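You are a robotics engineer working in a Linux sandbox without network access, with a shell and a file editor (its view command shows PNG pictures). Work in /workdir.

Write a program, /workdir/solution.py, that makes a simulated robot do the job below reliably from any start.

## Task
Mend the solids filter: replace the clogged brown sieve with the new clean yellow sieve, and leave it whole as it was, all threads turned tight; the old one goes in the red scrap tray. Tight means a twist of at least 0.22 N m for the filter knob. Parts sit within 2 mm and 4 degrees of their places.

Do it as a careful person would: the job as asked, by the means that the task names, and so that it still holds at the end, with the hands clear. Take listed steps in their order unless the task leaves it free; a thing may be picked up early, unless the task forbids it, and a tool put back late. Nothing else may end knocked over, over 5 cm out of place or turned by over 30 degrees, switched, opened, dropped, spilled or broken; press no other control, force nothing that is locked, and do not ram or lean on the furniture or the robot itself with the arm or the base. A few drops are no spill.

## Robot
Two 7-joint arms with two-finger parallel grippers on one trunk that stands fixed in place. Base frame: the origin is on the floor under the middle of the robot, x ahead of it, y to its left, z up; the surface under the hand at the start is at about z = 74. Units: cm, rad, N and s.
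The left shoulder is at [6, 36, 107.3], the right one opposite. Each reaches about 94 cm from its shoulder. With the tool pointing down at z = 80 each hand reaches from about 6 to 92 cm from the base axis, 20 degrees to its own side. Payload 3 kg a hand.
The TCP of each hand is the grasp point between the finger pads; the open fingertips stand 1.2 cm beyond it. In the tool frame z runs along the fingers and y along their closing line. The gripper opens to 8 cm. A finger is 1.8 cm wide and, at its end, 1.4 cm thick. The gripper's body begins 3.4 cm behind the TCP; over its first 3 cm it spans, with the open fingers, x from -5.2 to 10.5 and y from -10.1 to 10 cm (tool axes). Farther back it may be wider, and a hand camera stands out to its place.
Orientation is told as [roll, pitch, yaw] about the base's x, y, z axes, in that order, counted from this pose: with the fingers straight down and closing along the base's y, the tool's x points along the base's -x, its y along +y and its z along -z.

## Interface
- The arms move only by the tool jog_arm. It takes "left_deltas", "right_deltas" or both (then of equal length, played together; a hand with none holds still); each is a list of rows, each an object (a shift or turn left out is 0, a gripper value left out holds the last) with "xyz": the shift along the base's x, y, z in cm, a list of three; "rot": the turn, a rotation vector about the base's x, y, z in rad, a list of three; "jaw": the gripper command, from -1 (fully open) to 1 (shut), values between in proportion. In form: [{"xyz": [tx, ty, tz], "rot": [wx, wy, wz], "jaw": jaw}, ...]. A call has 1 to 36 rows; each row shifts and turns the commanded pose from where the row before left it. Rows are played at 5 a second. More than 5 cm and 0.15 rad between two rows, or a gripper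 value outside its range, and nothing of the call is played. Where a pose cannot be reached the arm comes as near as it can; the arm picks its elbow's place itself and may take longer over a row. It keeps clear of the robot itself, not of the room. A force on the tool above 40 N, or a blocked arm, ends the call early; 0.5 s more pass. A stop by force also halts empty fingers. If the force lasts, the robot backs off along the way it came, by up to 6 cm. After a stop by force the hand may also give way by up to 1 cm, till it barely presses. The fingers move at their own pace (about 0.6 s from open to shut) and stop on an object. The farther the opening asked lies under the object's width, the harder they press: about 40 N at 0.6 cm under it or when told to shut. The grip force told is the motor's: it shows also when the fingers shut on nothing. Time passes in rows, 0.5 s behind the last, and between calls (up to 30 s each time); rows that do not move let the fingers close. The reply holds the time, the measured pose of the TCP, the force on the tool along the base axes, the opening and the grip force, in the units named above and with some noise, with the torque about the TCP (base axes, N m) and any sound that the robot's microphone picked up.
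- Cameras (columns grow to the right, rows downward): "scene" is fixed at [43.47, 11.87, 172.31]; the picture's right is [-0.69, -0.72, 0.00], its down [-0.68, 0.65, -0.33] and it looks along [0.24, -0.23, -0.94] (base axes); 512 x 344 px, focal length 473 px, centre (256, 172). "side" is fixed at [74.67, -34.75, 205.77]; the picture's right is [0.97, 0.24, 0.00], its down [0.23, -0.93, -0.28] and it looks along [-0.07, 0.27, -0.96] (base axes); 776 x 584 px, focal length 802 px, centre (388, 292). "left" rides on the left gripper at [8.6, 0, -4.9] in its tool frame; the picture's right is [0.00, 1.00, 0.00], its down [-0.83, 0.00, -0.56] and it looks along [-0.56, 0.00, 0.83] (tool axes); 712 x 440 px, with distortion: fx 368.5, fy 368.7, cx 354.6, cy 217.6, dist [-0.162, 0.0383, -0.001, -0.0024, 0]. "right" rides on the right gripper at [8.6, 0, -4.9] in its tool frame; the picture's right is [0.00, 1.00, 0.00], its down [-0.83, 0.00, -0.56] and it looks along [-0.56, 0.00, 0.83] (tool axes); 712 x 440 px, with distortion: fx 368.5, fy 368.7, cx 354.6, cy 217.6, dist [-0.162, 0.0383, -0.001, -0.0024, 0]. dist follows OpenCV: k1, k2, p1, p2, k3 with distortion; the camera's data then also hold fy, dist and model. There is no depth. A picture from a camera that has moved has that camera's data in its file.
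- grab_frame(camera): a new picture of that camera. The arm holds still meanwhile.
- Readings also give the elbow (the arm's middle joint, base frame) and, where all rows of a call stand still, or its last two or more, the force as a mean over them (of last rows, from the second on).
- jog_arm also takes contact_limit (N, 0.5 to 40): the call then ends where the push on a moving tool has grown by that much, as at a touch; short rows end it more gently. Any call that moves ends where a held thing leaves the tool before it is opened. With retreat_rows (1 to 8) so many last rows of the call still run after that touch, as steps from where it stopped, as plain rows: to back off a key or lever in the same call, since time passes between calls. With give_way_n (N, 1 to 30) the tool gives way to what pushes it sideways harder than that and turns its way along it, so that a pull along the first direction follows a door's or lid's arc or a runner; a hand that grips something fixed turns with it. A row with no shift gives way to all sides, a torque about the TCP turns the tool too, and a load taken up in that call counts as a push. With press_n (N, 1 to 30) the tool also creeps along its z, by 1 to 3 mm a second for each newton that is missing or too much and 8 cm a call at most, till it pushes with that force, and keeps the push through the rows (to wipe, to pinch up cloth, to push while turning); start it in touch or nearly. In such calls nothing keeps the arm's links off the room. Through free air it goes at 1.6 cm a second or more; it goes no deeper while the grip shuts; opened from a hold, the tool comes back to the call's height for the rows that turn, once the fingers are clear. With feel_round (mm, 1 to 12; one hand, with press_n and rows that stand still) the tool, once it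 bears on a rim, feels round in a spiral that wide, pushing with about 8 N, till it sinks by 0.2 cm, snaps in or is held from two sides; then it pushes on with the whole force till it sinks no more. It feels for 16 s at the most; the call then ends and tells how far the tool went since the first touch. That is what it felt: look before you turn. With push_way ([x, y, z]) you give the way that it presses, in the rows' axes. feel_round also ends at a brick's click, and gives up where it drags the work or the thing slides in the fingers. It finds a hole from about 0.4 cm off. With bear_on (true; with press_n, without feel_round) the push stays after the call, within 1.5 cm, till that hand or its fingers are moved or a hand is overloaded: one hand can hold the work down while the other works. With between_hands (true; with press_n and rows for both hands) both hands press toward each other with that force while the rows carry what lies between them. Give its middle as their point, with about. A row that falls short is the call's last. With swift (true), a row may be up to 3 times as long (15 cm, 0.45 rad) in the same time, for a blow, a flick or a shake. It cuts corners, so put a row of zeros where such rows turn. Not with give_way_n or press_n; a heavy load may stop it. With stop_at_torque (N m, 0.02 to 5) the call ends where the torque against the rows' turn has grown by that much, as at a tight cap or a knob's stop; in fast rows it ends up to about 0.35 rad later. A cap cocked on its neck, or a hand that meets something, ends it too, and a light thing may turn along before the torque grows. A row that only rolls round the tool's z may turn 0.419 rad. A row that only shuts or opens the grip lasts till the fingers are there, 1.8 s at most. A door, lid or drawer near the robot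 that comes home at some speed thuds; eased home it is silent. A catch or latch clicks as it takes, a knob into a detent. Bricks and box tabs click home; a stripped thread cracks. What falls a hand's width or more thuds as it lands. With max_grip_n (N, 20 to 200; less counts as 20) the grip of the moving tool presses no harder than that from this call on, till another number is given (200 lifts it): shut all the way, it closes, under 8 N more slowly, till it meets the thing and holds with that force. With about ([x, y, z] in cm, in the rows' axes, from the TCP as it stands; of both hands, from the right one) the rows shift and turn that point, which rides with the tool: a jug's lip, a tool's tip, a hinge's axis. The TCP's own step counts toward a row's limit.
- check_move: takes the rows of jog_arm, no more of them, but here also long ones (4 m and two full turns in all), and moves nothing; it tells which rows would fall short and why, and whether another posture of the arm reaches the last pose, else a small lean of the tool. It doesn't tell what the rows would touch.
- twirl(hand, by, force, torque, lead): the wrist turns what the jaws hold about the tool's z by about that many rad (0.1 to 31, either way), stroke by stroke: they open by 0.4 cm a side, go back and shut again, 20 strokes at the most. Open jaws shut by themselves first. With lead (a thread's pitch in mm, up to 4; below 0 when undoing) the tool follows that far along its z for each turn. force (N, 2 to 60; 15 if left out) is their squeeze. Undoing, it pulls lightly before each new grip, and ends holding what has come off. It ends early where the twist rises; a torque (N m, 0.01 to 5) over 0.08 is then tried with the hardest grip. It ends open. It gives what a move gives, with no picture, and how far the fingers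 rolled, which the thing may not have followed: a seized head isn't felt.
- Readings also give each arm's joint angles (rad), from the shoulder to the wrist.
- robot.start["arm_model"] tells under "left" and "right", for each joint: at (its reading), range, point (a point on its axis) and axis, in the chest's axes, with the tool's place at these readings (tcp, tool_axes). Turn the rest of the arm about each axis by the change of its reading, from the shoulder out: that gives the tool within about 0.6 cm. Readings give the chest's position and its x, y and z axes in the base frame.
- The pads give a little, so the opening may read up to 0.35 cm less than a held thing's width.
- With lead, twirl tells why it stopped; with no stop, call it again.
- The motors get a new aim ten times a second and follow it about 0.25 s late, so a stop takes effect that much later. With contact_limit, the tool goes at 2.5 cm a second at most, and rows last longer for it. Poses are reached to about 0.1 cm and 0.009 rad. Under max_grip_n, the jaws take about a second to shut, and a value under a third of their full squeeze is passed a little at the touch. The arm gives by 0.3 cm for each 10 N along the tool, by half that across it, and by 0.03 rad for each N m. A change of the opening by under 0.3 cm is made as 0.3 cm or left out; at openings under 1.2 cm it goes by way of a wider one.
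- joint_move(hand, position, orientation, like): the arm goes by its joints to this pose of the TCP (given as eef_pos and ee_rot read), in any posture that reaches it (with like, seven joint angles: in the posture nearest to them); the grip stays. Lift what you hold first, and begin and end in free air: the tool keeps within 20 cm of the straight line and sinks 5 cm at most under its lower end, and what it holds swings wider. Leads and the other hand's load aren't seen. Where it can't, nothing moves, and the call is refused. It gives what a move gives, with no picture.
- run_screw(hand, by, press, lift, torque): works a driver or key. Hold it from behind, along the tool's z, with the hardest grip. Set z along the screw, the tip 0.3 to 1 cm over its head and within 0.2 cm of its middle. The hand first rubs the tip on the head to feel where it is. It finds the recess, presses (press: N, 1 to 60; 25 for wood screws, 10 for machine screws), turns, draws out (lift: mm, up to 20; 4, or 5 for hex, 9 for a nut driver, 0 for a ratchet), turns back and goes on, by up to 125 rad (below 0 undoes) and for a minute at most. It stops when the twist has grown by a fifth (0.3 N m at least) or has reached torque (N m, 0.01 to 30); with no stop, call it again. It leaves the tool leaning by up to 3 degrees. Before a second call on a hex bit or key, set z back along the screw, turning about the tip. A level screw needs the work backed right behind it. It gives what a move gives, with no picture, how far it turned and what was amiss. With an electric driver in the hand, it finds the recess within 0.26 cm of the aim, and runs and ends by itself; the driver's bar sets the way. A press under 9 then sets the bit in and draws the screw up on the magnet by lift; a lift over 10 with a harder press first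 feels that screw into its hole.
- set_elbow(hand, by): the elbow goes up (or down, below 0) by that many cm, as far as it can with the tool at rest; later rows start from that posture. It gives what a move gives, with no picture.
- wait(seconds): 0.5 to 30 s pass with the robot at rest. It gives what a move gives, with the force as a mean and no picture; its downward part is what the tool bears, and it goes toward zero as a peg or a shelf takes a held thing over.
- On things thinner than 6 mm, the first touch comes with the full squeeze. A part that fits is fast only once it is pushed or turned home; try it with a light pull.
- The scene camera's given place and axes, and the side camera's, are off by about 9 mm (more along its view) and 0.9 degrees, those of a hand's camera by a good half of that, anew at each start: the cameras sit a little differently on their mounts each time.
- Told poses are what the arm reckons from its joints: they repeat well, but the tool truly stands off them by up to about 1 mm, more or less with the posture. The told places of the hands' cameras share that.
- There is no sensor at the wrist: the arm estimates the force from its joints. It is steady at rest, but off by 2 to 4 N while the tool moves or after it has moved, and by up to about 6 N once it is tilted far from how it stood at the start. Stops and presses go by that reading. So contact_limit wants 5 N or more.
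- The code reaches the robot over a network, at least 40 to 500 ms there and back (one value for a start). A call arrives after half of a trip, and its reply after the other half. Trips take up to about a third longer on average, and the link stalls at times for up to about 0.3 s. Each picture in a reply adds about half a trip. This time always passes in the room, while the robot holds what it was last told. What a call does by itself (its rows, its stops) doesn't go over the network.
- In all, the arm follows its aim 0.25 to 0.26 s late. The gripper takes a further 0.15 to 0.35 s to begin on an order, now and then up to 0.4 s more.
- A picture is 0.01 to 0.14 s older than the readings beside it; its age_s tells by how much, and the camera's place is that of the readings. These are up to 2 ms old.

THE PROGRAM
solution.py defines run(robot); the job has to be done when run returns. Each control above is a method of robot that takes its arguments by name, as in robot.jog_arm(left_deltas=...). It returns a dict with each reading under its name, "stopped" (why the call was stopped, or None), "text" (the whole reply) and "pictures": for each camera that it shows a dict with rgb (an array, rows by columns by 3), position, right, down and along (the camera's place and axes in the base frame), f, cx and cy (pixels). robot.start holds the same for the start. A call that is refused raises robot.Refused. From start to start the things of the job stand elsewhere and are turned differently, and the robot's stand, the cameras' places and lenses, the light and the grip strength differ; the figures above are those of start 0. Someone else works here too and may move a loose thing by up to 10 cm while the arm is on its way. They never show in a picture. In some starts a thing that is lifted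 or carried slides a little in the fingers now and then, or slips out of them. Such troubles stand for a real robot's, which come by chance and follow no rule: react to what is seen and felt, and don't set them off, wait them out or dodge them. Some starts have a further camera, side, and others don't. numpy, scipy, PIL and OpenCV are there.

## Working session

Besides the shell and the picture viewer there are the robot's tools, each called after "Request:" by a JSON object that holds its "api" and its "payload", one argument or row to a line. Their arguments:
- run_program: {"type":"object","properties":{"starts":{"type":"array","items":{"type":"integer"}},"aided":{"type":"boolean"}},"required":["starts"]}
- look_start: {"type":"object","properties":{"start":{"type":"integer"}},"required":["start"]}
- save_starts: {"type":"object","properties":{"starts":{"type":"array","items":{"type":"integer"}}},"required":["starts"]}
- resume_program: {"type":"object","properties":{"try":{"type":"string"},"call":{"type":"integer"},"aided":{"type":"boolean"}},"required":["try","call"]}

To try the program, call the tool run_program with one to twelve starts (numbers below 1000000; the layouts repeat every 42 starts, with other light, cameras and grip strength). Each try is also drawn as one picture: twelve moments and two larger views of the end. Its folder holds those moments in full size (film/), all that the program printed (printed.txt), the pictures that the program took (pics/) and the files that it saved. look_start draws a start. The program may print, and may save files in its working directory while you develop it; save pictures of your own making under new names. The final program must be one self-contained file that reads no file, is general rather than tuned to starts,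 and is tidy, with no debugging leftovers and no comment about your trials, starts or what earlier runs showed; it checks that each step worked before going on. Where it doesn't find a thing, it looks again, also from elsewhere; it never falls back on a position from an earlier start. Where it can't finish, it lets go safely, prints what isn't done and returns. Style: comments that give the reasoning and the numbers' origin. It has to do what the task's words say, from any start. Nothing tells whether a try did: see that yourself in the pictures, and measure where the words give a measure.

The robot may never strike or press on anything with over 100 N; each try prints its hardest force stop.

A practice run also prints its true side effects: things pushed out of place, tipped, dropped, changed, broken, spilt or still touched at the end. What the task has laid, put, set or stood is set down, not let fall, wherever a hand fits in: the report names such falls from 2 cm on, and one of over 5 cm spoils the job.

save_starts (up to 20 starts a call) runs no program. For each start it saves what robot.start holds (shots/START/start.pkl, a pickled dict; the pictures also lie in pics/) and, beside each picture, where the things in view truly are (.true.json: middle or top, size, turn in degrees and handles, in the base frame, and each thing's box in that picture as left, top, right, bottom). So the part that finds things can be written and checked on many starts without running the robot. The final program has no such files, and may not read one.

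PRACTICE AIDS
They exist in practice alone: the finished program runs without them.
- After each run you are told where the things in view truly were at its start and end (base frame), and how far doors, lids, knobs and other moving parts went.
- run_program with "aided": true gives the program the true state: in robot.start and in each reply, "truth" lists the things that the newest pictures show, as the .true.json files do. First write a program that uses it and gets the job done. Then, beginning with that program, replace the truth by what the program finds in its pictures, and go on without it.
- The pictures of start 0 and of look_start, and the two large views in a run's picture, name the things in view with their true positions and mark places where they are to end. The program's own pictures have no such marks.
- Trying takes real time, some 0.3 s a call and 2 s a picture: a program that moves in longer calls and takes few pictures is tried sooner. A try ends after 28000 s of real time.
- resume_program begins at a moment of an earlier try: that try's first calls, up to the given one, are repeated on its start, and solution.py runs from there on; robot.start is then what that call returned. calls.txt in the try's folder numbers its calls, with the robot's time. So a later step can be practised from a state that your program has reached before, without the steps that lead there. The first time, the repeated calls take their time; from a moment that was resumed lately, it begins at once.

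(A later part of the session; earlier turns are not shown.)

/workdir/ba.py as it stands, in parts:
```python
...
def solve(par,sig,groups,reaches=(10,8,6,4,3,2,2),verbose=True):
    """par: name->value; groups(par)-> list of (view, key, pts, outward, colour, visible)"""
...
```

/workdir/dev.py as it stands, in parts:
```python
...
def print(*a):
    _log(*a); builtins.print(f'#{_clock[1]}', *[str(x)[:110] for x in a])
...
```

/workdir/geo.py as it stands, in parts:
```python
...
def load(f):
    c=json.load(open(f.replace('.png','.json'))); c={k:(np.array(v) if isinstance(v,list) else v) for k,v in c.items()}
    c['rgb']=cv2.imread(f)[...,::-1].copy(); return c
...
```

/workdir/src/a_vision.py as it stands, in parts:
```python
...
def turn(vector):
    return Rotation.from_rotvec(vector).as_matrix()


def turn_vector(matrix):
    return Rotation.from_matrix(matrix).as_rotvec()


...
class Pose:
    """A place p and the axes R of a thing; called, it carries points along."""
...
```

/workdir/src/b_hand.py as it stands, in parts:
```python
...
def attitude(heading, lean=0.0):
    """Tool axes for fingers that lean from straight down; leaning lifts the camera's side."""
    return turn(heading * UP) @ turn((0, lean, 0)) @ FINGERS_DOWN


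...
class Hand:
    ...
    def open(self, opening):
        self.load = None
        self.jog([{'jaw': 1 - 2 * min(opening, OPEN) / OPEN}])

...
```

```bash
cd /workdir && grep -n -B3 -A30 "> scrap" runs/019_start1/printed.txt | head -70 | cut -c1-230; grep -n "^ *19[0-3]" runs/019_start1/calls.txt | cut -c1-400; sed -n 185,194p runs/019_start1/calls.txt | cut -c1-300
```

```text
135- 274.7 #176   comes_free 12 -> True 
136- 274.7 #176   > draw_off
137- 279.6 #177    feel_to 93.65 0.50 20 -> False | at [62.96, -1.64, 93.64] [-0.002, 0.583, -2.59] F[-2.0, 0.1, 0.3] T[0.03, -0.08, -0.26] w2.07
138: 279.6 #177  > scrap
139- 285.1 #182       TRUE clogged brown sieve [58.0, -25.0, 82.0] -109.0 0
140- 285.1 #182   see_past_load -> view182 grasp [-2.578  0.008  4.31 ] part <[ 58.09 -24.97  79.73] y-0.343 t0.002> up [-0.     0.002] s[0.8, 0.8, 0.79]
141- 285.1 #182    search view182 scrap tray [ 57.95 -24.96  75.  ] 1.50 0.40 -> <[ 58.45 -25.    75.05] y3.141 t0.000> s0.57 
142- 285.1 #182   find_in view182 scrap tray [ 57.95 -24.96  75.01] 1.50 -> <[ 58.44 -25.    75.02] y3.140 t0.000> 
143- 289.4 #184    feel_to 80.83 0.40 7 -> True | at [57.69, -25.03, 81.86] [-0.004, 0.581, -2.937] F[-1.4, 0.2, 1.6] T[-0.02, 0.05, -0.16] w1.99
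144- 289.4 #184   stand_down [ 57.95 -24.96  75.41] [[ 0.82  0.21  0.54]
145- [ 0.17 -0.98  0.11]
146- [ 0.55  0.   -0.84]] -> False 
147-Setback: the brown sieve does not get down to the floor of the tray.
148- 289.4 #184  > back_off
149- 295.3 #185   feel_to 94.30 0.50 20 -> False | at [57.7, -25.02, 94.41] [-0.005, 0.59, -2.939] F[-1.4, 0.6, -0.8] T[-0.21, -0.06, -0.23] w1.99
150: 295.3 #185  > scrap
151- 298.3 #188       TRUE clogged brown sieve [57.3, -25.1, 82.1] -100.0 21
152- 298.3 #188       TRUE red scrap tray [59.5, -25.2, 76.5] -87.0 0
153- 298.3 #188   see_past_load -> view188 grasp [-3.718 -0.001  3.268] part <[ 56.46 -25.26  79.82] y-0.337 t0.358> up [0.342 0.074] s[0.24, 0.33, 0.89]
154- 298.3 #188    search view188 scrap tray [ 57.95 -24.96  75.  ] 1.50 0.40 -> <[ 59.49 -25.16  75.05] y0.052 t0.000> s1.00 
155- 298.3 #188   find_in view188 scrap tray [ 57.95 -24.96  75.01] 1.50 -> <[ 59.5  -25.16  75.02] y0.052 t0.000> 
156- 298.3 #188   > locate scrap tray
157- 305.5 #192    !! jog_arm ['the right forearm leant on something, up to 127 N', 'hardest press of base, trunk or arm so far: 93 N', 'stops so far: 1', 'stopped in row 2 (right hand): the arm was blocked; the commanded pose is 
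158-Setback: the right hand was stopped on its way: stopped in row 2 (right hand): the arm was blocked; the commanded pose is now the measured one.
159- 305.5 #192  > back_off
160- 308.7 #193    !! jog_arm ['the right forearm leant on something, up to 66 N', 'hardest press of base, trunk or arm so far: 93 N', 'stops so far: 1']
161- 308.7 #193   feel_to 94.30 0.50 20 -> False | at [49.99, -27.44, 94.16] [0.036, 0.613, -2.922] F[-1.3, 1.4, 0.1] T[-0.17, 0.04, -0.39] w1.99
162: 308.7 #193  > scrap
163- 311.1 #194   !! jog_arm ['the right forearm leant on something, up to 109 N', 'hardest press of base, trunk or arm so far: 107 N', 'stops so far: 2', 'stopped in row 3 (right hand): the arm was blocked; the commanded pose is 
164-Setback: the right hand was stopped on its way: stopped in row 3 (right hand): the arm was blocked; the commanded pose is now the measured one.
165- 311.1 #194  > back_off
166: 311.1 #194  > scrap
167- 312.9 #195   !! jog_arm ['the right forearm leant on something, up to 34 N', 'hardest press of base, trunk or arm so far: 107 N', 'stops so far: 3', 'stopped in row 2 (right hand): the arm was blocked (forearm on something ou
168-Setback: the right hand was stopped on its way: stopped in row 2 (right hand): the arm was blocked (forearm on something outside); the commanded pose is now the measured one.
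169- 312.9 #195  > back_off
170: 312.9 #195  > scrap
171- 314.8 #196   !! jog_arm ['the right forearm leant on something, up to 26 N', 'hardest press of base, trunk or arm so far: 107 N', 'stops so far: 4', 'stopped in row 2 (right hand): the arm was blocked (forearm on something ou
172-Setback: the right hand was stopped on its way: stopped in row 2 (right hand): the arm was blocked (forearm on something outside); the commanded pose is now the measured one.
173- 314.8 #196  > back_off
174: 314.8 #196  > scrap
175- 316.7 #197   !! jog_arm ['the right forearm leant on something, up to 71 N', 'hardest press of base, trunk or arm so far: 107 N', 'stops so far: 5', 'stopped in row 2 (right hand): the arm was blocked (forearm on something ou
176-Setback: the right hand was stopped on its way: stopped in row 2 (right hand): the arm was blocked (forearm on something outside); the commanded pose is now the measured one.
177- 316.7 #197  > back_off
178- 318.2 #198    !! jog_arm ['hardest press of base, trunk or arm so far: 107 N', 'stops so far: 5']
179- 318.2 #198   feel_to 94.30 0.50 20 -> False | at [55.76, -25.92, 94.22] [0.075, 0.852, -2.869] F[-1.7, 1.0, -0.9] T[-0.15, -0.06, -0.27] w1.99
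180: 318.2 #198  > scrap
181- 320.1 #199   !! jog_arm ['the right forearm leant on something, up to 53 N', 'hardest press of base, trunk or arm so far: 107 N', 'stops so far: 6', 'stopped in row 3 (right hand): the arm was blocked (forearm on something ou
182-Setback: the right hand was stopped on its way: stopped in row 3 (right hand): the arm was blocked (forearm on something outside); the commanded pose is now the measured one.
183- 320.1 #199  > back_off
184- 321.8 #200    !! jog_arm ['hardest press of base, trunk or arm so far: 107 N', 'stops so far: 6']
185- 321.8 #200   feel_to 94.30 0.50 20 -> False | at [56.33, -26.04, 94.28] [0.073, 0.878, -2.873] F[-1.4, 0.8, -0.5] T[-0.2, -0.07, -0.41] w1.99
186: 321.8 #200  > scrap
187- 323.8 #201   !! jog_arm ['the right forearm leant on something, up to 46 N', 'hardest press of base, trunk or arm so far: 107 N', 'stops so far: 7', 'stopped in row 3 (right hand): the arm was blocked (forearm on something ou
188-Setback: the right hand was stopped on its way: stopped in row 3 (right hand): the arm was blocked (forearm on something outside); the commanded pose is now the measured one.
189- 323.8 #201  > back_off
190- 325.9 #202    !! jog_arm ['hardest press of base, trunk or arm so far: 107 N', 'stops so far: 7']
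191- 325.9 #202   feel_to 94.30 0.50 20 -> False | at [56.99, -25.98, 94.24] [0.075, 0.902, -2.862] F[-1.6, 1.7, -0.9] T[-0.19, 0.13, -0.5] w1.99
192: 325.9 #202  > scrap
193- 327.0 #203   !! jog_arm ['the right forearm leant on something, up to 47 N', 'hardest press of base, trunk or arm so far: 107 N', 'stops so far: 8', 'stopped in row 3 (right hand): the arm was blocked (forearm on something ou
194-Setback: the right hand was stopped on its way: stopped in row 3 (right hand): the arm was blocked (forearm on something outside); the commanded pose is now the measured one.
195- 327.0 #203  > back_off
196- 328.7 #204    !! jog_arm ['the right forearm leant on something, up to 13 N', 'hardest press of base, trunk or arm so far: 107 N', 'stops so far: 8']
197- 328.7 #204   feel_to 94.30 0.50 20 -> False | at [57.28, -25.91, 94.23] [0.073, 0.911, -2.869] F[-1.4, 1.3, 0.3] T[-0.13, 0.03, -0.36] w1.99
198: 328.7 #204  > scrap
199- 330.6 #205   !! jog_arm ['the right forearm leant on something, up to 64 N', 'hardest press of base, trunk or arm so far: 107 N', 'stops so far: 9', 'stopped in row 2 (right hand): the arm was blocked (forearm on something ou
200-Setback: the right hand was stopped on its way: stopped in row 2 (right hand): the arm was blocked (forearm on something outside); the commanded pose is now the measured one.
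201- 330.6 #205  > back_off
202- 332.1 #206    !! jog_arm ['hardest press of base, trunk or arm so far: 107 N', 'stops so far: 9']
203- 332.1 #206   feel_to 94.30 0.50 20 -> False | at [57.39, -25.98, 94.33] [0.072, 0.921, -2.871] F[-2.6, 2.1, 0.6] T[-0.14, -0.01, -0.47] w1.99
204: 332.1 #206  > scrap
190:190 300.9 s jog_arm
191:191 302.6 s jog_arm
192:192 305.5 s jog_arm
193:193 308.7 s jog_arm
185 295.3 s jog_arm
186 297.1 s jog_arm
187 298.3 s wait
188 298.5 s grab_frame
189 299.2 s check_move
190 300.9 s jog_arm
191 302.6 s jog_arm
192 305.5 s jog_arm
193 308.7 s jog_arm
194 311.1 s jog_arm
```

View /workdir/runs/019_start1/film.png

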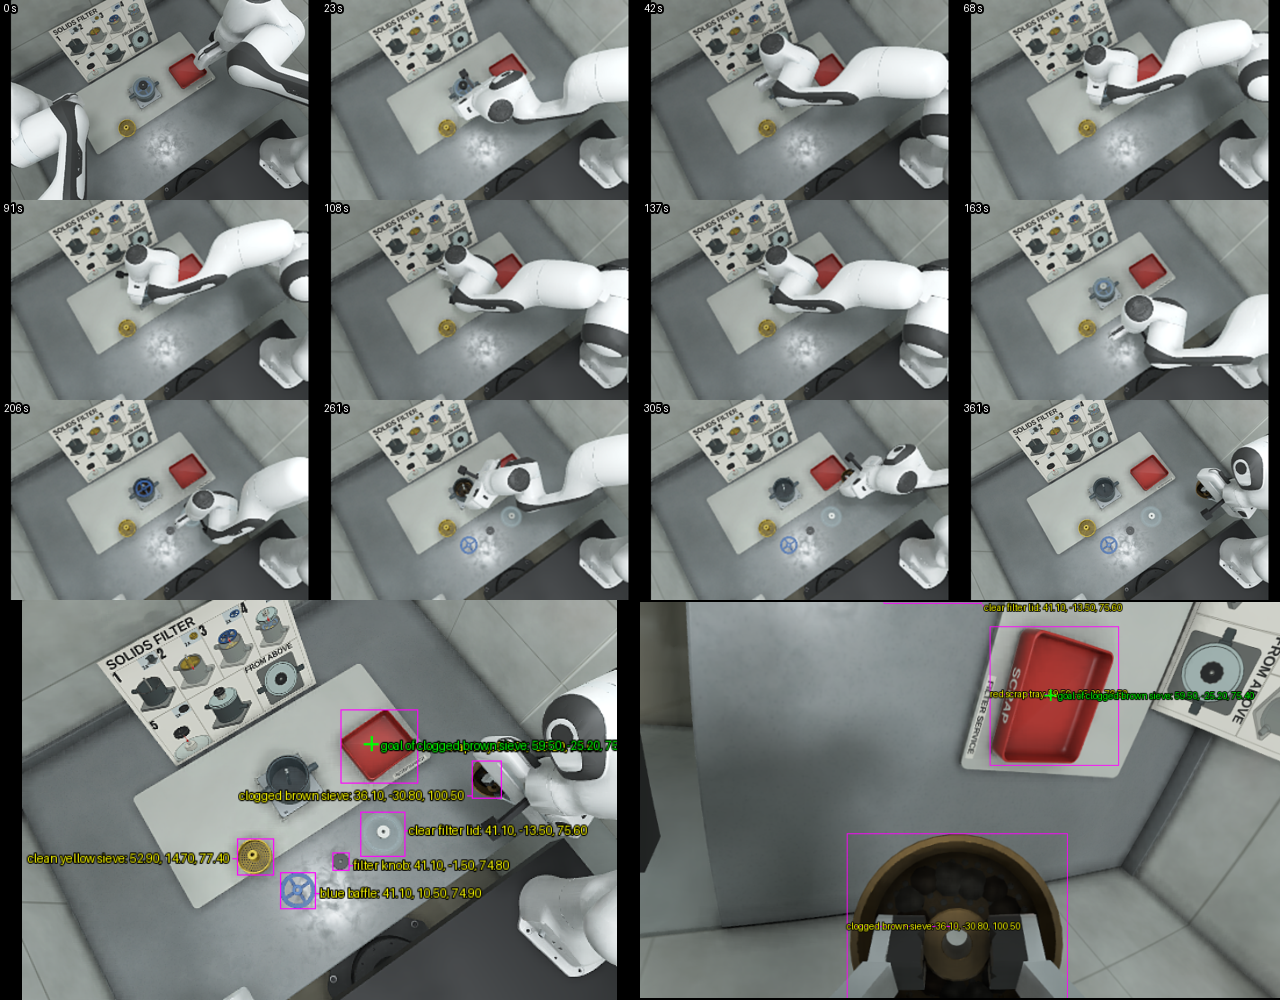

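```bash
cd /workdir && cat mkres.py; cat mk.sh; cat > solution.py <<'E'
import numpy as np
def run(robot):
    r=robot.start
    def sh(t,r): print(t,r['right_eef_pos'],r['right_ee_rot'],'elbow',r['right_elbow'],r['right_joint angles'],r['stopped'],[l for l in r['text'].split('\n') if 'leant' in l])
    sh('start',r)
    for c in ('scene','side'):
        try: robot.grab_frame(camera=c)
        except Exception as e: print(e)
    for k in range(6):
        r=robot.jog_arm(right_deltas=[{'xyz':[-1.2,-.2,-.6]}]); sh(k,r)
        if r['stopped']: break
    for c in ('scene','side'):
        try: robot.grab_frame(camera=c)
        except Exception as e: print(e)
    r=robot.set_elbow(hand='right',by=30); sh('elbow',r); print(r['text'])
    robot.grab_frame(camera='scene')
E
```

```text
"""mkres.py run call partname 'filter xyz' stack -> head of an experiment that resumes there"""
import sys,pickle,numpy as np
from rv import *
def head(r,n,fp,stack):
    l,f=index(r)[n]; s=int(rdir(r).split('start')[1]); st=pickle.load(open(f'/workdir/shots/{s%42}/start.pkl','rb'))
    name=l[1]; a=st['arm_model'][name]
    class Rb: start=st
    h=Hand(Rb,name); L=lambda v: np.asarray(v).tolist()
    part={'lid':'LID','baffle':'BAFFLE','knob':'KNOB','yellow sieve':'NEW_SIEVE','brown sieve':'OLD_SIEVE'}[l[7][0]]
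    return f'''

def run(robot):
    J = Job.__new__(Job)
    h = Hand.__new__(Hand); h.robot, h.name, h.reading = robot, '{name}', robot.start
    h.shoulder = np.array({L(h.shoulder)}); h.wrist_range = np.array({L(h.wrist_range)}); h.wrist_sense = {h.wrist_sense}
    h.mount = Pose({L(l[5])}, np.array({L(l[6])})); h.told_axes = np.array({L(h.told_axes)})
    h.load = Load({part}, h.opening, Pose({L(l[7][1])}, np.array({L(l[7][2])})))
    J.filter = Pose({fp}); J.places = {{}}; J.home_yaw = {{}}; J.restack({stack})
'''
#!/bin/bash
cd /workdir; cat src/a_vision.py src/b_hand.py src/c_job.py "$@" dev.py > solution.py; python3 -m py_compile solution.py
```

Request:
{"api": "resume_program", "payload": {
  "try": "019_start1",
  "call": 191
}}

```text
start 1: the program ran to its end; ended at 311 s after 12 calls; force stops 0; side effects: filter old sieve is still touched; picture: runs/020_start1/film.png
truly, at the start (base frame, cm): clean yellow sieve middle [52.9, 14.7, 77.4], turned 58.0 degrees; blue baffle middle [63.1, -1.5, 83.1], turned -90.0 degrees; clear filter lid middle [63.1, -1.5, 84.5], turned -90.0 degrees; filter knob middle [63.1, -1.5, 87.0], turned -90.0 degrees; clogged brown sieve middle [63.1, -1.5, 79.8], turned -90.0 degrees; filter scrap top [60.6, -25.0, 75.4], turned -90.0 degrees; red scrap tray middle [60.6, -25.0, 76.5], turned -90.0 degrees; solids filter bowl middle [63.1, -1.5, 81.2], turned -90.0 degrees
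truly, at the end (base frame, cm): clean yellow sieve middle [52.9, 14.7, 77.4], turned 58.0 degrees; blue baffle middle [41.1, 10.5, 74.9], turned -89.0 degrees; clear filter lid middle [41.1, -13.5, 75.6], turned -90.0 degrees; filter knob middle [41.1, -1.5, 74.8], turned -69.0 degrees; clogged brown sieve middle [41.7, -28.1, 88.1], turned -100.0 degrees; filter scrap top [59.5, -25.2, 75.4], turned -87.0 degrees; red scrap tray middle [59.5, -25.2, 76.5], turned -87.0 degrees; solids filter bowl middle [63.1, -1.5, 81.2], turned -89.0 degrees; work board middle [66.1, -1.5, 74.8], turned -90.0 degrees
start [49.35, -26.76, 94.29] [0.0, 0.578, -2.936] elbow [12.8, -36.5, 139.19] [0.169, -0.047, -0.195, 2.566, -2.023, -0.133, -1.316] None []
0 [48.18, -26.92, 93.72] [0.003, 0.575, -2.936] elbow [12.6, -36.5, 139.29] [0.297, -0.054, -0.297, 2.553, -2.239, -0.12, -1.08] None []
1 [47.0, -27.16, 93.08] [0.003, 0.576, -2.936] elbow [12.4, -36.7, 139.31] [0.503, -0.065, -0.466, 2.552, -2.457, -0.101, -0.838] None []
2 [45.78, -27.32, 92.45] [0.0, 0.578, -2.936] elbow [12.01, -37.11, 139.4] [0.621, -0.086, -0.564, 2.58, -2.567, -0.075, -0.723] None []
3 [44.58, -27.53, 91.86] [0.0, 0.578, -2.936] elbow [11.5, -37.62, 139.47] [0.66, -0.11, -0.599, 2.616, -2.608, -0.051, -0.686] None []
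4 [43.41, -27.75, 91.24] [0.0, 0.578, -2.936] elbow [11.0, -38.08, 139.51] [0.681, -0.131, -0.62, 2.655, -2.635, -0.024, -0.665] None []
5 [42.16, -27.94, 90.65] [0.0, 0.578, -2.936] elbow [10.5, -38.58, 139.5] [0.696, -0.154, -0.635, 2.695, -2.66, 0.002, -0.646] None []
elbow [42.18, -27.96, 90.65] [0.0, 0.578, -2.936] elbow [10.5, -38.58, 139.5] [0.696, -0.154, -0.635, 2.693, -2.66, 0.0, -0.646] None []
clock: 310.4
left_eef_pos: [29.98, 32.4, 109.3]
left_ee_rot: [0.0, 0.0, 0.0]
left_ft_force: [-0.6, 1.2, -0.5]
left_wrist_torque: [-0.02, -0.12, 0.03]
left_grip_width: 8.0
left_grasp_force: 0.0
left_joint angles: [0.084, -1.075, 0.054, 2.845, 0.047, 1.37, 0.099]
left_elbow: [-17.8, 37.48, 129.6]
right_eef_pos: [42.18, -27.96, 90.65]
right_ee_rot: [0.0, 0.578, -2.936]
right_ft_force: [-1.5, 1.1, 0.6]
right_wrist_torque: [-0.02, -0.03, -0.1]
right_grip_width: 1.99
right_grasp_force: 23.1
right_joint angles: [0.696, -0.154, -0.635, 2.693, -2.66, 0.0, -0.646]
right_elbow: [10.5, -38.58, 139.5]
right hand out of reach, approached as far as the arm can: row 1
chest position: [-0.0, -0.02, 107.29]
chest axes: [[1.0, 0.0, 0.0], [0.0, 1.0, 0.0], [0.0, 0.0, 1.0]]
```

```bash
cd /workdir && cat > solution.py <<'E'
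import numpy as np
def run(robot):
    r=robot.start
    def sh(t,r): print(t,r['right_eef_pos'],r['right_ee_rot'],'elbow',r['right_elbow'],r['right_joint angles'],r['stopped'],[l for l in r['text'].split('\n') if 'leant' in l])
    sh('start',r)
    for k in range(8):
        r=robot.jog_arm(right_deltas=[{'xyz':[0,0,-.8]}]); sh(k,r)
        if r['stopped']: break
    for c in ('scene','side','left'):
        try: robot.grab_frame(camera=c)
        except Exception as e: print(e)
    for k in range(8):
        r=robot.jog_arm(right_deltas=[{'xyz':[1.2,0.25,.3]}]); sh(k,r)
        if r['stopped']: break
    robot.grab_frame(camera='scene')
E
grep -n -B8 -A3 "leant" runs/019_start6/printed.txt | head -50 | cut -c1-200
```

```text
163- 338.2 #233     search view233 brown sieve [ 60.62 -20.09  73.95] 12.80 0.40 -> <[ 61.   -20.08  73.87] y0.000 t0.000> s0.48 
164- 338.2 #233     search view233 brown sieve [ 60.62 -20.09  74.95] 12.80 0.40 -> <[ 60.67 -20.09  75.26] y0.000 t0.000> s0.69 
165- 338.2 #233    find_in view233 brown sieve [ 60.62 -20.09  75.36] 12.80 -> <[ 60.65 -20.11  75.35] y0.000 t0.000> 
166- 338.2 #233  > retire
167- 347.4 #235  > take_loose yellow sieve
168- 347.4 #235   > locate yellow sieve 0.58
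169- 357.4 #240     search view240 yellow sieve [52.96 19.76 73.95] 12.80 0.40 -> <[52.8  19.51 75.02] y0.000 t0.000> s0.98 
170- 357.4 #240    find_in view240 yellow sieve [52.96 19.76 75.06] 12.80 -> <[52.81 19.51 74.97] y0.000 t0.000> 
171: 363.0 #244   !! jog_arm ['the left forearm leant on something, up to 42 N', 'hardest press of base, trunk or arm so far: 31 N', 'stops so far: 1', 'stopped in row 3 (left hand): the arm was block
172-Setback: the left hand was stopped on its way: stopped in row 3 (left hand): the arm was blocked (forearm on something outside); the commanded pose is now the measured one.
173- 363.0 #244  > back_off
174- 367.4 #245    !! jog_arm ['hardest press of base, trunk or arm so far: 31 N', 'stops so far: 1']
--
183- 371.3 #250  > take_loose yellow sieve
184- 371.3 #250   > locate yellow sieve 0.58
185- 373.3 #252    !! jog_arm ['hardest press of base, trunk or arm so far: 31 N', 'stops so far: 1']
186- 374.4 #253    !! wait ['hardest press of base, trunk or arm so far: 31 N', 'stops so far: 1']
187- 374.4 #254     search view254 yellow sieve [52.8  19.51 73.95] 12.80 0.40 -> <[52.79 19.51 75.02] y0.000 t0.000> s0.99 
188- 374.4 #254    find_in view254 yellow sieve [52.8  19.51 74.97] 12.80 -> <[52.8  19.51 74.97] y0.000 t0.000> 
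189- 376.6 #256   !! jog_arm ['hardest press of base, trunk or arm so far: 31 N', 'stops so far: 1']
190- 377.8 #257   !! jog_arm ['hardest press of base, trunk or arm so far: 31 N', 'stops so far: 1']
191: 379.2 #258   !! jog_arm ['the left forearm leant on something, up to 9 N', 'hardest press of base, trunk or arm so far: 31 N', 'stops so far: 1']
192- 380.3 #259   !! wait ['hardest press of base, trunk or arm so far: 31 N', 'stops so far: 1']
193- 380.3 #260    search view260 yellow sieve [52.8  19.51 73.95] 1.50 0.40 -> <[52.79 19.53 75.01] y0.000 t0.000> s0.99 
194- 380.3 #260   find_in view260 yellow sieve [52.8  19.51 74.97] 1.50 -> <[52.78 19.53 74.97] y0.000 t0.000> 
195- 381.6 #261     !! jog_arm ['hardest press of base, trunk or arm so far: 31 N', 'stops so far: 1']
196- 381.6 #261    line_up <[52.59 19.6  83.63] y2.803 t0.580> 0.07 -> None | at [52.56, 19.6, 83.63] [0.002, 0.581, 2.803] F[1.2, -0.2, -0.6] T[-0.11, -0.19, -0.03] w4.56
197: 384.3 #262     !! jog_arm ['the left forearm leant on something, up to 62 N', 'hardest press of base, trunk or arm so far: 60 N', 'stops so far: 2', 'stopped in row 4 (left hand): the arm was blo
198- 384.3 #262    feel_to 80.12 0.30 7 -> True | at [52.61, 19.47, 82.98] [-0.002, 0.585, 2.798] F[0.1, -0.3, -1.1] T[-0.24, -0.41, 0.13] w4.56
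199-Setback: the fingers do not get round the yellow sieve.
200- 384.3 #262  > back_off
--
217- 400.4 #275   !! jog_arm ['hardest press of base, trunk or arm so far: 60 N', 'stops so far: 2']
218- 401.8 #276   !! jog_arm ['hardest press of base, trunk or arm so far: 60 N', 'stops so far: 2']
219- 403.0 #277   !! wait ['hardest press of base, trunk or arm so far: 60 N', 'stops so far: 2']
220- 403.0 #278    search view278 yellow sieve [52.8  19.53 73.95] 1.50 0.40 -> <[52.77 19.52 75.01] y0.000 t0.000> s0.99 
221- 403.0 #278   find_in view278 yellow sieve [52.8  19.53 74.97] 1.50 -> <[52.76 19.52 74.97] y0.000 t0.000> 
222- 404.2 #279     !! jog_arm ['hardest press of base, trunk or arm so far: 60 N', 'stops so far: 2']
223- 405.2 #280     !! jog_arm ['hardest press of base, trunk or arm so far: 60 N', 'stops so far: 2']
224- 405.2 #280    line_up <[52.57 19.59 83.66] y2.803 t0.580> 0.07 -> None | at [52.61, 19.61, 83.66] [-0.004, 0.583, 2.798] F[1.4, -0.6, -2.1] T[-0.17, -0.28, 0.07] w4.56
225: 408.4 #281     !! jog_arm ['the left forearm leant on something, up to 53 N', 'hardest press of base, trunk or arm so far: 60 N', 'stops so far: 3', 'stopped in row 6 (left hand): the arm was blo
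226- 408.4 #281    feel_to 80.12 0.30 7 -> True | at [52.61, 19.5, 82.7] [-0.012, 0.586, 2.791] F[-1.1, -2.1, -1.0] T[0.12, -0.39, -0.01] w4.56
227-Setback: the fingers do not get round the yellow sieve.
228- 408.4 #281  > back_off
--
330- 488.4 #351    find_in view351 yellow sieve [59.1  25.45 74.95] 22.40 -> None 
331- 491.4 #353    !! jog_arm ['hardest press of base, trunk or arm so far: 60 N', 'stops so far: 3']
332- 492.5 #354    !! wait ['hardest press of base, trunk or arm so far: 60 N', 'stops so far: 3']
333- 492.5 #355     search view355 yellow sieve [73.1  25.45 73.95] 22.40 0.40 -> <[66.18  8.67 73.89] y0.000 t0.000> s0.09 
334- 492.5 #355     search view355 yellow sieve [73.1  25.45 74.95] 22.40 0.40 -> <[63.64  7.27 74.81] y0.000 t0.000> s0.08 
```

Request:
{"api": "resume_program", "payload": {
  "try": "019_start1",
  "call": 191
}}

```text
start 1: the program ran to its end; ended at 319 s after 20 calls; force stops 0; side effects: filter old sieve is still touched; picture: runs/021_start1/film.png
truly, at the start (base frame, cm): clean yellow sieve middle [52.9, 14.7, 77.4], turned 58.0 degrees; blue baffle middle [63.1, -1.5, 83.1], turned -90.0 degrees; clear filter lid middle [63.1, -1.5, 84.5], turned -90.0 degrees; filter knob middle [63.1, -1.5, 87.0], turned -90.0 degrees; clogged brown sieve middle [63.1, -1.5, 79.8], turned -90.0 degrees; filter scrap top [60.6, -25.0, 75.4], turned -90.0 degrees; red scrap tray middle [60.6, -25.0, 76.5], turned -90.0 degrees; solids filter bowl middle [63.1, -1.5, 81.2], turned -90.0 degrees
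truly, at the end (base frame, cm): clean yellow sieve middle [52.9, 14.7, 77.4], turned 58.0 degrees; blue baffle middle [41.1, 10.5, 74.9], turned -89.0 degrees; clear filter lid middle [41.1, -13.5, 75.6], turned -90.0 degrees; filter knob middle [41.1, -1.5, 74.8], turned -69.0 degrees; clogged brown sieve middle [58.5, -24.9, 87.7], turned -100.0 degrees; filter scrap top [59.5, -25.2, 75.4], turned -87.0 degrees; red scrap tray middle [59.5, -25.2, 76.5], turned -87.0 degrees; solids filter bowl middle [63.1, -1.5, 81.2], turned -89.0 degrees; work board middle [66.1, -1.5, 74.8], turned -90.0 degrees; leaflet middle [93.1, -1.5, 87.3], turned -90.0 degrees
start [49.35, -26.76, 94.29] [0.0, 0.578, -2.936] elbow [12.8, -36.5, 139.19] [0.169, -0.047, -0.195, 2.566, -2.023, -0.133, -1.316] None []
0 [49.38, -26.64, 93.59] [0.0, 0.578, -2.934] elbow [14.0, -35.71, 138.91] [0.202, -0.007, -0.162, 2.475, -2.421, -0.136, -0.857] None []
1 [49.36, -26.76, 92.7] [0.005, 0.572, -2.936] elbow [14.91, -35.0, 138.69] [0.251, 0.024, -0.15, 2.431, -2.697, -0.127, -0.531] None []
2 [49.4, -26.74, 91.9] [0.007, 0.574, -2.936] elbow [15.52, -34.71, 138.5] [0.157, 0.044, -0.026, 2.423, -2.812, -0.108, -0.391] None []
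3 [49.36, -26.83, 91.02] [0.002, 0.576, -2.936] elbow [16.1, -35.12, 138.27] [-0.108, 0.063, 0.239, 2.428, -2.829, -0.084, -0.382] None []
4 [49.42, -26.74, 90.21] [0.002, 0.576, -2.936] elbow [16.7, -35.18, 138.11] [-0.124, 0.082, 0.262, 2.428, -2.852, -0.061, -0.36] None []
5 [49.38, -26.78, 89.44] [0.002, 0.576, -2.936] elbow [17.3, -35.28, 137.9] [-0.138, 0.101, 0.279, 2.431, -2.869, -0.04, -0.342] None []
6 [49.38, -26.79, 88.66] [0.002, 0.576, -2.934] elbow [17.89, -35.9, 137.69] [-0.244, 0.122, 0.374, 2.438, -2.822, -0.016, -0.41] None []
7 [49.39, -26.72, 87.83] [0.003, 0.576, -2.934] elbow [18.5, -36.0, 137.5] [-0.244, 0.143, 0.374, 2.44, -2.824, 0.007, -0.415] None []
0 [50.59, -26.44, 88.16] [0.001, 0.574, -2.934] elbow [19.11, -36.6, 137.19] [-0.293, 0.166, 0.398, 2.412, -2.7, -0.007, -0.565] None []
1 [51.7, -26.26, 88.4] [0.001, 0.574, -2.934] elbow [19.7, -36.6, 137.0] [-0.246, 0.183, 0.342, 2.381, -2.644, -0.021, -0.628] None []
2 [52.99, -25.95, 88.72] [0.001, 0.574, -2.934] elbow [20.32, -36.4, 136.7] [-0.182, 0.202, 0.269, 2.344, -2.574, -0.04, -0.702] None []
3 [54.2, -25.8, 89.05] [0.002, 0.576, -2.934] elbow [20.81, -36.6, 136.41] [-0.183, 0.218, 0.25, 2.321, -2.459, -0.051, -0.833] None []
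4 [55.42, -25.51, 89.32] [0.002, 0.574, -2.936] elbow [21.39, -36.2, 136.11] [-0.101, 0.236, 0.162, 2.29, -2.379, -0.07, -0.908] None []
5 [56.59, -25.22, 89.61] [0.002, 0.574, -2.936] elbow [21.9, -35.7, 135.79] [-0.019, 0.253, 0.072, 2.26, -2.306, -0.091, -0.976] None []
6 [57.79, -25.05, 89.95] [0.002, 0.576, -2.934] elbow [22.41, -35.1, 135.5] [0.073, 0.271, -0.031, 2.227, -2.234, -0.119, -1.038] None []
7 [58.96, -24.79, 90.32] [0.002, 0.576, -2.936] elbow [22.8, -34.0, 135.21] [0.199, 0.293, -0.166, 2.194, -2.161, -0.154, -1.089] None []
```

```bash
cd /workdir && cat > t15.py <<'E'
import pickle,sys,time
exec(open('src/a_vision.py').read()+open('src/b_hand.py').read())
class Arm:
    def __init__(self, model, chest):
        self.at, self.axes, self.range = (np.array(model[k]) for k in ('at', 'axis', 'range'))
        self.axes /= np.linalg.norm(self.axes,axis=1,keepdims=True)
        self.points = np.add(model['point'], chest)
        self.tool = Pose(np.add(model['tcp'], chest), turn(turn_vector(np.transpose(model['tool_axes']))))
    def posture(self, goal, angles):
        angles=np.array(angles,float)
        for _ in range(30):
            link, lines = Pose((0,0,0)), []
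            for point, axis, R in zip(self.points, self.axes, turn(self.axes*(angles-self.at)[:,None])):
                lines.append((link(point), link.R@axis))
                link = link @ Pose(point-R@point,R)
            tool=link@self.tool
            miss=np.concatenate([(goal.p-tool.p)/30, turn_vector(goal.R@tool.R.T), [-angles[2]]])
            if np.linalg.norm(miss)<0.003: return angles
            slope=np.array([[*np.cross(a,tool.p-p)/30,*a,k==2] for k,(p,a) in enumerate(lines)]).T
            step=np.linalg.solve(slope.T@slope+1e-3*np.eye(7),slope.T@miss)
            angles+=step/max(1,np.abs(step).max()/0.4)
        return None
if __name__=='__main__':
    np.set_printoptions(precision=2,suppress=True,linewidth=200)
    s=pickle.load(open('shots/0/start.pkl','rb'))
    A=Arm(s['arm_model']['right'],s['chest position'])
    def ik(p,rel,lean):
        az=math.atan2(p[1]+36,p[0]-6)
        q=A.at.copy(); q[6]=-rel
        return A.posture(Pose(p,attitude(az+rel,lean)),q)
    t=time.time()
    for z in (80,94,102):
      for d in (35,40,45,50,55,60,65,70,75,80,85):
        row=[]
        for rel in (math.pi,2.6,2.1,1.57,1.0,0.5,0):
            q=ik((6+d,-36,z),rel,.58)
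            row.append('   --------------  ' if q is None else f'{q[3]:.1f} {q[4]:4.1f} {q[5]:4.2f} {q[6]:4.1f} ')
        q=ik((6+d,-36,z),0,0)
        print(z,d,'|'.join(row),'|| up',q is not None and q[[1,3,5]])
    print(time.time()-t)
E
python3 t15.py
```

```text
80 35 3.0  0.0 -0.94 -3.1 |2.8 -2.3 0.39 -0.3 |2.8 -1.7 0.52 -0.4 |2.7 -1.1 0.66 -0.4 |2.6 -0.6 0.82 -0.3 |2.5 -0.3 0.91 -0.2 |2.5  0.0 0.95  0.0  || up [0.14 2.86 0.14]
80 40 2.9  0.0 -0.80 -3.1 |2.6 -2.2 0.36 -0.4 |2.6 -1.6 0.51 -0.5 |2.6 -1.0 0.69 -0.5 |2.4 -0.6 0.87 -0.4 |2.3 -0.3 0.98 -0.2 |2.3  0.0 1.03  0.0  || up [0.22 2.71 0.22]
80 45 2.8  0.0 -0.68 -3.1 |2.5 -2.1 0.32 -0.5 |2.5 -1.5 0.51 -0.6 |2.4 -1.0 0.72 -0.6 |2.3 -0.5 0.93 -0.4 |2.2 -0.3 1.06 -0.2 |2.1  0.0 1.11  0.0  || up [0.3  2.55 0.29]
80 50 2.6  0.0 -0.57 -3.1 |2.3 -2.0 0.29 -0.7 |2.4 -1.4 0.52 -0.7 |2.3 -0.9 0.76 -0.7 |2.1 -0.5 1.00 -0.5 |2.0 -0.2 1.15 -0.3 |1.9  0.0 1.20  0.0  || up [0.39 2.38 0.37]
80 55 2.5  0.0 -0.47 -3.1 |2.2 -1.8 0.27 -0.9 |2.2 -1.3 0.53 -0.9 |2.1 -0.9 0.80 -0.7 |1.9 -0.5 1.07 -0.5 |1.7 -0.2 1.24 -0.3 |1.7  0.0 1.31  0.0  || up [0.48 2.21 0.46]
80 60 2.3 -0.0 -0.37 -3.1 |2.1 -1.7 0.26 -1.0 |2.1 -1.2 0.55 -1.0 |1.9 -0.8 0.86 -0.8 |1.7 -0.5 1.16 -0.6 |1.5 -0.2 1.36 -0.3 |1.4  0.0 1.43  0.0  || up [0.58 2.02 0.55]
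80 65 2.1 -0.0 -0.26 -3.1 |1.9 -1.5 0.26 -1.2 |1.9 -1.1 0.58 -1.1 |1.7 -0.8 0.92 -0.9 |1.4 -0.5 1.27 -0.6 |1.1 -0.2 1.51 -0.4 |1.0  0.0 1.61  0.0  || up [0.69 1.8  0.65]
80 70 1.9 -0.0 -0.16 -3.1 |1.8 -1.3 0.28 -1.5 |1.7 -1.0 0.63 -1.2 |1.5 -0.7 1.00 -1.0 |1.0 -0.4 1.42 -0.7 |   --------------  |   --------------   || up [0.82 1.56 0.76]
80 75 1.7 -0.0 -0.04 -3.1 |1.6 -1.0 0.32 -1.7 |1.5 -0.9 0.69 -1.4 |1.1 -0.6 1.12 -1.1 |   --------------  |   --------------  |   --------------   || up [0.98 1.26 0.9 ]
80 80 1.5 -0.0 0.09 -3.1 |1.4 -0.8 0.39 -1.9 |1.2 -0.8 0.79 -1.5 |   --------------  |   --------------  |   --------------  |   --------------   || up [1.28 0.7  1.16]
80 85 1.1 -0.0 0.25 -3.1 |1.0 -0.6 0.51 -2.1 |   --------------  |   --------------  |   --------------  |   --------------  |   --------------   || up False
94 35 3.2 -0.0 -0.22 -3.1 |3.0 -1.3 0.24 -1.4 |2.9 -1.0 0.64 -1.1 |2.8 -0.7 0.94 -0.8 |2.6 -0.4 1.16 -0.5 |2.5 -0.2 1.27 -0.3 |2.4  0.0 1.31  0.0  || up [-0.38  2.85  0.67]
94 40 3.0 -0.0 -0.24 -3.1 |2.8 -1.4 0.25 -1.4 |2.8 -1.0 0.62 -1.1 |2.6 -0.7 0.93 -0.8 |2.4 -0.5 1.17 -0.6 |2.3 -0.2 1.30 -0.3 |2.3  0.0 1.35  0.0  || up [-0.22  2.7   0.66]
94 45 2.9 -0.0 -0.22 -3.1 |2.7 -1.4 0.26 -1.4 |2.6 -1.0 0.62 -1.2 |2.5 -0.7 0.94 -0.9 |2.3 -0.5 1.20 -0.6 |2.1 -0.2 1.35 -0.3 |2.1  0.0 1.40  0.0  || up [-0.08  2.54  0.68]
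94 50 2.7 -0.0 -0.18 -3.1 |2.5 -1.3 0.27 -1.4 |2.5 -1.0 0.63 -1.2 |2.3 -0.7 0.96 -0.9 |2.1 -0.5 1.25 -0.6 |1.9 -0.2 1.41 -0.3 |1.9  0.0 1.47  0.0  || up [0.05 2.38 0.71]
94 55 2.6 -0.0 -0.13 -3.1 |2.4 -1.2 0.28 -1.5 |2.3 -1.0 0.65 -1.2 |2.1 -0.7 0.99 -1.0 |1.9 -0.4 1.30 -0.6 |1.7 -0.2 1.49 -0.3 |1.7  0.0 1.55  0.0  || up [0.18 2.2  0.76]
94 60 2.4 -0.0 -0.07 -3.1 |2.2 -1.1 0.31 -1.6 |2.1 -0.9 0.67 -1.3 |1.9 -0.7 1.04 -1.0 |1.7 -0.4 1.37 -0.7 |1.5 -0.2 1.58 -0.4 |1.4  0.0 1.66  0.0  || up [0.31 2.01 0.82]
94 65 2.2 -0.0 -0.01 -3.1 |2.1 -1.0 0.34 -1.7 |2.0 -0.9 0.71 -1.4 |1.7 -0.7 1.09 -1.1 |1.4 -0.4 1.46 -0.7 |1.1 -0.2 1.72 -0.4 |1.0  0.0 1.83  0.0  || up [0.45 1.8  0.9 ]
94 70 2.0  0.0 0.07 -3.1 |1.9 -0.9 0.38 -1.9 |1.8 -0.8 0.76 -1.5 |1.5 -0.6 1.17 -1.1 |1.1 -0.4 1.60 -0.8 |   --------------  |   --------------   || up [0.59 1.56 0.99]
94 75 1.8  0.0 0.16 -3.1 |1.7 -0.7 0.44 -2.0 |1.5 -0.7 0.82 -1.5 |1.2 -0.6 1.27 -1.2 |   --------------  |   --------------  |   --------------   || up [0.78 1.25 1.12]
94 80 1.6  0.0 0.27 -3.1 |1.5 -0.6 0.51 -2.1 |1.2 -0.7 0.92 -1.6 |   --------------  |   --------------  |   --------------  |   --------------   || up [1.1  0.67 1.37]
94 85 1.3 -0.0 0.40 -3.1 |1.1 -0.5 0.63 -2.2 |0.7 -0.6 1.10 -1.8 |   --------------  |   --------------  |   --------------  |   --------------   || up False
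102 35 3.1 -0.0 0.23 -3.1 |3.0 -0.7 0.47 -2.0 |2.9 -0.8 0.85 -1.4 |2.7 -0.6 1.15 -1.0 |2.5 -0.4 1.37 -0.6 |2.4 -0.2 1.49 -0.3 |2.4  0.0 1.53  0.0  || up [-0.56  2.76  0.95]
102 40 3.0 -0.0 0.12 -3.1 |2.9 -0.8 0.40 -1.9 |2.7 -0.8 0.79 -1.4 |2.6 -0.6 1.12 -1.0 |2.4 -0.4 1.37 -0.6 |2.2 -0.2 1.50 -0.3 |2.2  0.0 1.55  0.0  || up [-0.38  2.61  0.91]
102 45 2.9 -0.0 0.08 -3.1 |2.7 -0.9 0.38 -1.9 |2.6 -0.8 0.77 -1.4 |2.4 -0.6 1.11 -1.0 |2.2 -0.4 1.38 -0.7 |2.1 -0.2 1.53 -0.3 |2.0  0.0 1.59  0.0  || up [-0.23  2.47  0.9 ]
102 50 2.7 -0.0 0.07 -3.1 |2.6 -0.9 0.38 -1.9 |2.4 -0.8 0.76 -1.4 |2.3 -0.6 1.11 -1.0 |2.0 -0.4 1.41 -0.7 |1.9 -0.2 1.58 -0.3 |1.8  0.0 1.64  0.0  || up [-0.08  2.31  0.92]
102 55 2.5 -0.0 0.09 -3.1 |2.4 -0.8 0.39 -1.9 |2.3 -0.8 0.77 -1.4 |2.1 -0.6 1.14 -1.1 |1.8 -0.4 1.46 -0.7 |1.6 -0.2 1.65 -0.4 |1.6  0.0 1.72  0.0  || up [0.06 2.13 0.95]
102 60 2.4 -0.0 0.13 -3.1 |2.3 -0.8 0.41 -1.9 |2.1 -0.8 0.79 -1.5 |1.9 -0.6 1.17 -1.1 |1.6 -0.4 1.52 -0.7 |1.4 -0.2 1.74 -0.4 |1.3  0.0 1.83  0.0  || up [0.2  1.94 1.  ]
102 65 2.2 -0.0 0.17 -3.1 |2.1 -0.7 0.44 -2.0 |1.9 -0.7 0.82 -1.5 |1.7 -0.6 1.22 -1.2 |1.3 -0.4 1.61 -0.8 |1.0 -0.2 1.89 -0.4 |0.8  0.0 2.03  0.0  || up [0.35 1.73 1.06]
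102 70 2.0 -0.0 0.24 -3.1 |1.9 -0.7 0.49 -2.0 |1.7 -0.7 0.87 -1.6 |1.4 -0.6 1.29 -1.2 |0.9 -0.4 1.76 -0.9 |   --------------  |   --------------   || up [0.51 1.47 1.15]
102 75 1.8 -0.0 0.31 -3.1 |1.7 -0.6 0.55 -2.1 |1.5 -0.7 0.93 -1.6 |1.1 -0.6 1.40 -1.3 |   --------------  |   --------------  |   --------------   || up [0.72 1.14 1.28]
102 80 1.6 -0.0 0.41 -3.1 |1.4 -0.5 0.63 -2.2 |1.2 -0.6 1.03 -1.7 |   --------------  |   --------------  |   --------------  |   --------------   || up False
102 85 1.2 -0.0 0.54 -3.1 |1.1 -0.5 0.75 -2.3 |   --------------  |   --------------  |   --------------  |   --------------  |   --------------   || up False
1.020390272140503
```

```bash
cd /workdir && cat > solution.py <<'E'
import numpy as np
def run(robot):
    r=robot.start
    def sh(t,r): print(t,r['right_eef_pos'],r['right_ee_rot'],'elbow',r['right_elbow'],r['right_joint angles'],r['stopped'],[l for l in r['text'].split('\n') if 'leant' in l])
    sh('start',r); print(r['text'][-400:])
    for c in ('scene','side'):
        try: robot.grab_frame(camera=c)
        except Exception as e: print(e)
    r=robot.jog_arm(left_deltas=[{'xyz':[1,-1,0.3],'rot':[-.1,0,0]}]*13); print(r['left_eef_pos'],r['left_ee_rot'])
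    robot.grab_frame(camera='left')
E
```

```text
(no output)
```

Request:
{"api": "resume_program", "payload": {
  "try": "019_start1",
  "call": 194
}}

```text
start 1: the program ran to its end; ended at 315 s after 4 calls; force stops 0; side effects: filter old sieve is still touched; picture: runs/022_start1/film.png
truly, at the start (base frame, cm): clean yellow sieve middle [52.9, 14.7, 77.4], turned 58.0 degrees; blue baffle middle [63.1, -1.5, 83.1], turned -90.0 degrees; clear filter lid middle [63.1, -1.5, 84.5], turned -90.0 degrees; filter knob middle [63.1, -1.5, 87.0], turned -90.0 degrees; clogged brown sieve middle [63.1, -1.5, 79.8], turned -90.0 degrees; filter scrap top [60.6, -25.0, 75.4], turned -90.0 degrees; red scrap tray middle [60.6, -25.0, 76.5], turned -90.0 degrees; solids filter bowl middle [63.1, -1.5, 81.2], turned -90.0 degrees
truly, at the end (base frame, cm): clean yellow sieve middle [52.9, 14.7, 77.4], turned 58.0 degrees; blue baffle middle [41.1, 10.5, 74.9], turned -89.0 degrees; clear filter lid middle [41.1, -13.5, 75.6], turned -90.0 degrees; filter knob middle [41.1, -1.5, 74.8], turned -69.0 degrees; clogged brown sieve middle [53.9, -26.5, 91.5], turned -100.0 degrees; filter scrap top [59.5, -25.2, 75.4], turned -87.0 degrees; red scrap tray middle [59.5, -25.2, 76.5], turned -87.0 degrees; solids filter bowl middle [63.1, -1.5, 81.2], turned -89.0 degrees; work board middle [66.1, -1.5, 74.8], turned -90.0 degrees
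start [53.82, -26.39, 94.11] [0.066, 0.77, -2.88] elbow [15.3, -47.2, 136.49] [1.663, -0.375, -1.621, 2.519, -2.335, 0.251, -1.211] stopped in row 3 (right hand): the arm was blocked; the commanded pose is now the measured one ['the right forearm leant on something, up to 109 N']
-47.2, 136.49]
right joints allow a turn about the tool's z of: [4.189, -3.142]
the right forearm leant on something, up to 109 N
chest position: [-0.01, -0.03, 107.29]
chest axes: [[1.0, 0.0, 0.0001], [0.0, 1.0, 0.0], [-0.0001, 0.0, 1.0]]
hardest press of base, trunk or arm so far: 107 N
stops so far: 2
stopped in row 3 (right hand): the arm was blocked; the commanded pose is now the measured one
[43.01, 19.31, 113.23] [-1.299, -0.004, 0.001]
```

```bash
cd /workdir && ls runs/022_start1/pics; python3 - <<'E'
import cv2,glob,numpy as np
f=sorted(glob.glob('runs/022_start1/pics/*.png'))[-2:]
I=[cv2.imread(x) for x in f]; I=[cv2.resize(i,None,fx=520/i.shape[0],fy=520/i.shape[0]) for i in I]
cv2.imwrite('v/a.png',np.hstack(I))
E
```

```text
232_scene.json
232_scene.png
233_side.json
233_side.png
235_left.json
235_left.png
```

View /workdir/v/a.png

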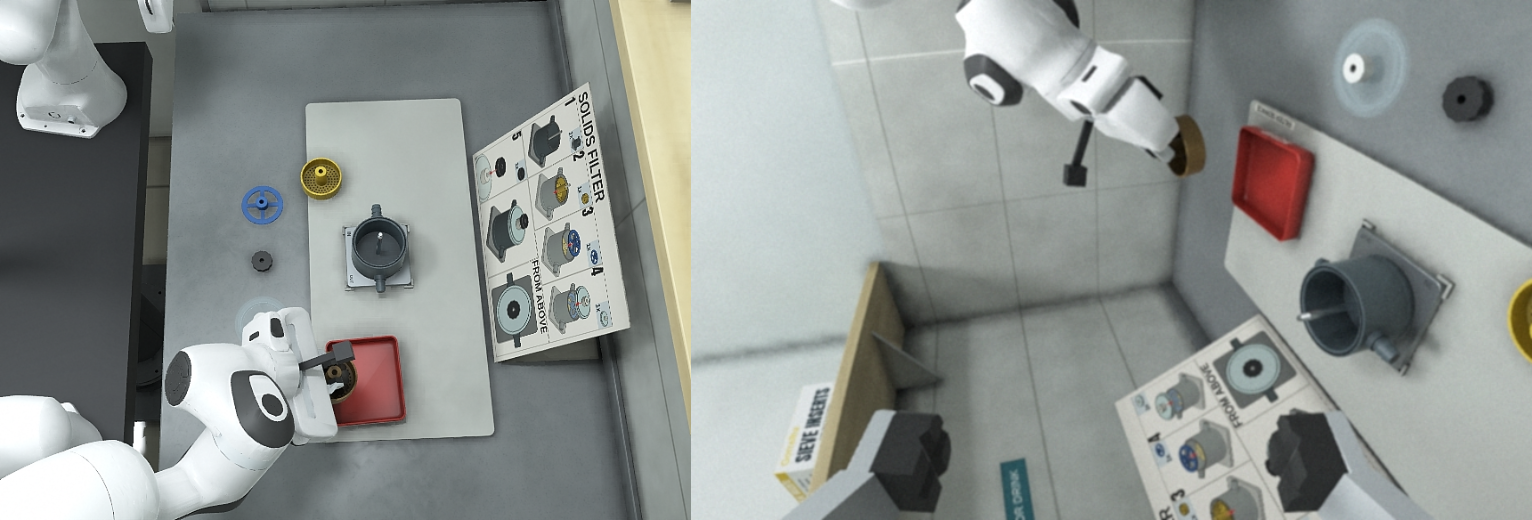

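```bash
cd /workdir && python3 - <<'E'
import cv2,glob,numpy as np,pickle,json
out=[]
rows=[]
for k in range(42):
    s=pickle.load(open(f'shots/{k}/start.pkl','rb'))
    t=json.load(open(glob.glob(f'shots/{k}/pics/*scene.true.json')[0]))
    t=t if isinstance(t,list) else t.get('things',t)
    f=[x for x in t if 'bowl' in x['name']]
    rows.append((k,f and f[0]['centre'][:2],'side' in s['pictures']))
print(rows)
E
```

```text
[(0, [68.1, -1.5], True), (1, [63.1, -1.5], True), (2, [78.1, -1.5], True), (3, [], True), (4, [], True), (5, [73.1, 3.5], False), (6, [63.1, 3.5], True), (7, [], True), (8, [78.1, 3.5], True), (9, [68.1, 3.5], True), (10, [78.1, -6.5], True), (11, [68.1, -6.5], True), (12, [63.1, -6.5], True), (13, [68.1, -1.5], False), (14, [78.1, -1.5], True), (15, [78.1, -6.5], True), (16, [68.1, -6.5], True), (17, [68.1, -11.5], True), (18, [78.1, -1.5], True), (19, [78.1, -1.5], True), (20, [63.1, 3.5], True), (21, [68.1, -11.5], True), (22, [], True), (23, [], True), (24, [78.1, -1.5], True), (25, [78.1, 3.5], True), (26, [68.1, -1.5], True), (27, [68.1, 3.5], True), (28, [78.1, -1.5], True), (29, [73.1, -6.5], True), (30, [68.1, 3.5], False), (31, [73.1, -6.5], True), (32, [68.1, 3.5], True), (33, [63.1, -1.5], True), (34, [], True), (35, [68.1, 3.5], True), (36, [68.1, -6.5], True), (37, [], True), (38, [73.1, 3.5], False), (39, [], True), (40, [73.1, -6.5], True), (41, [78.1, 3.5], True)]
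```

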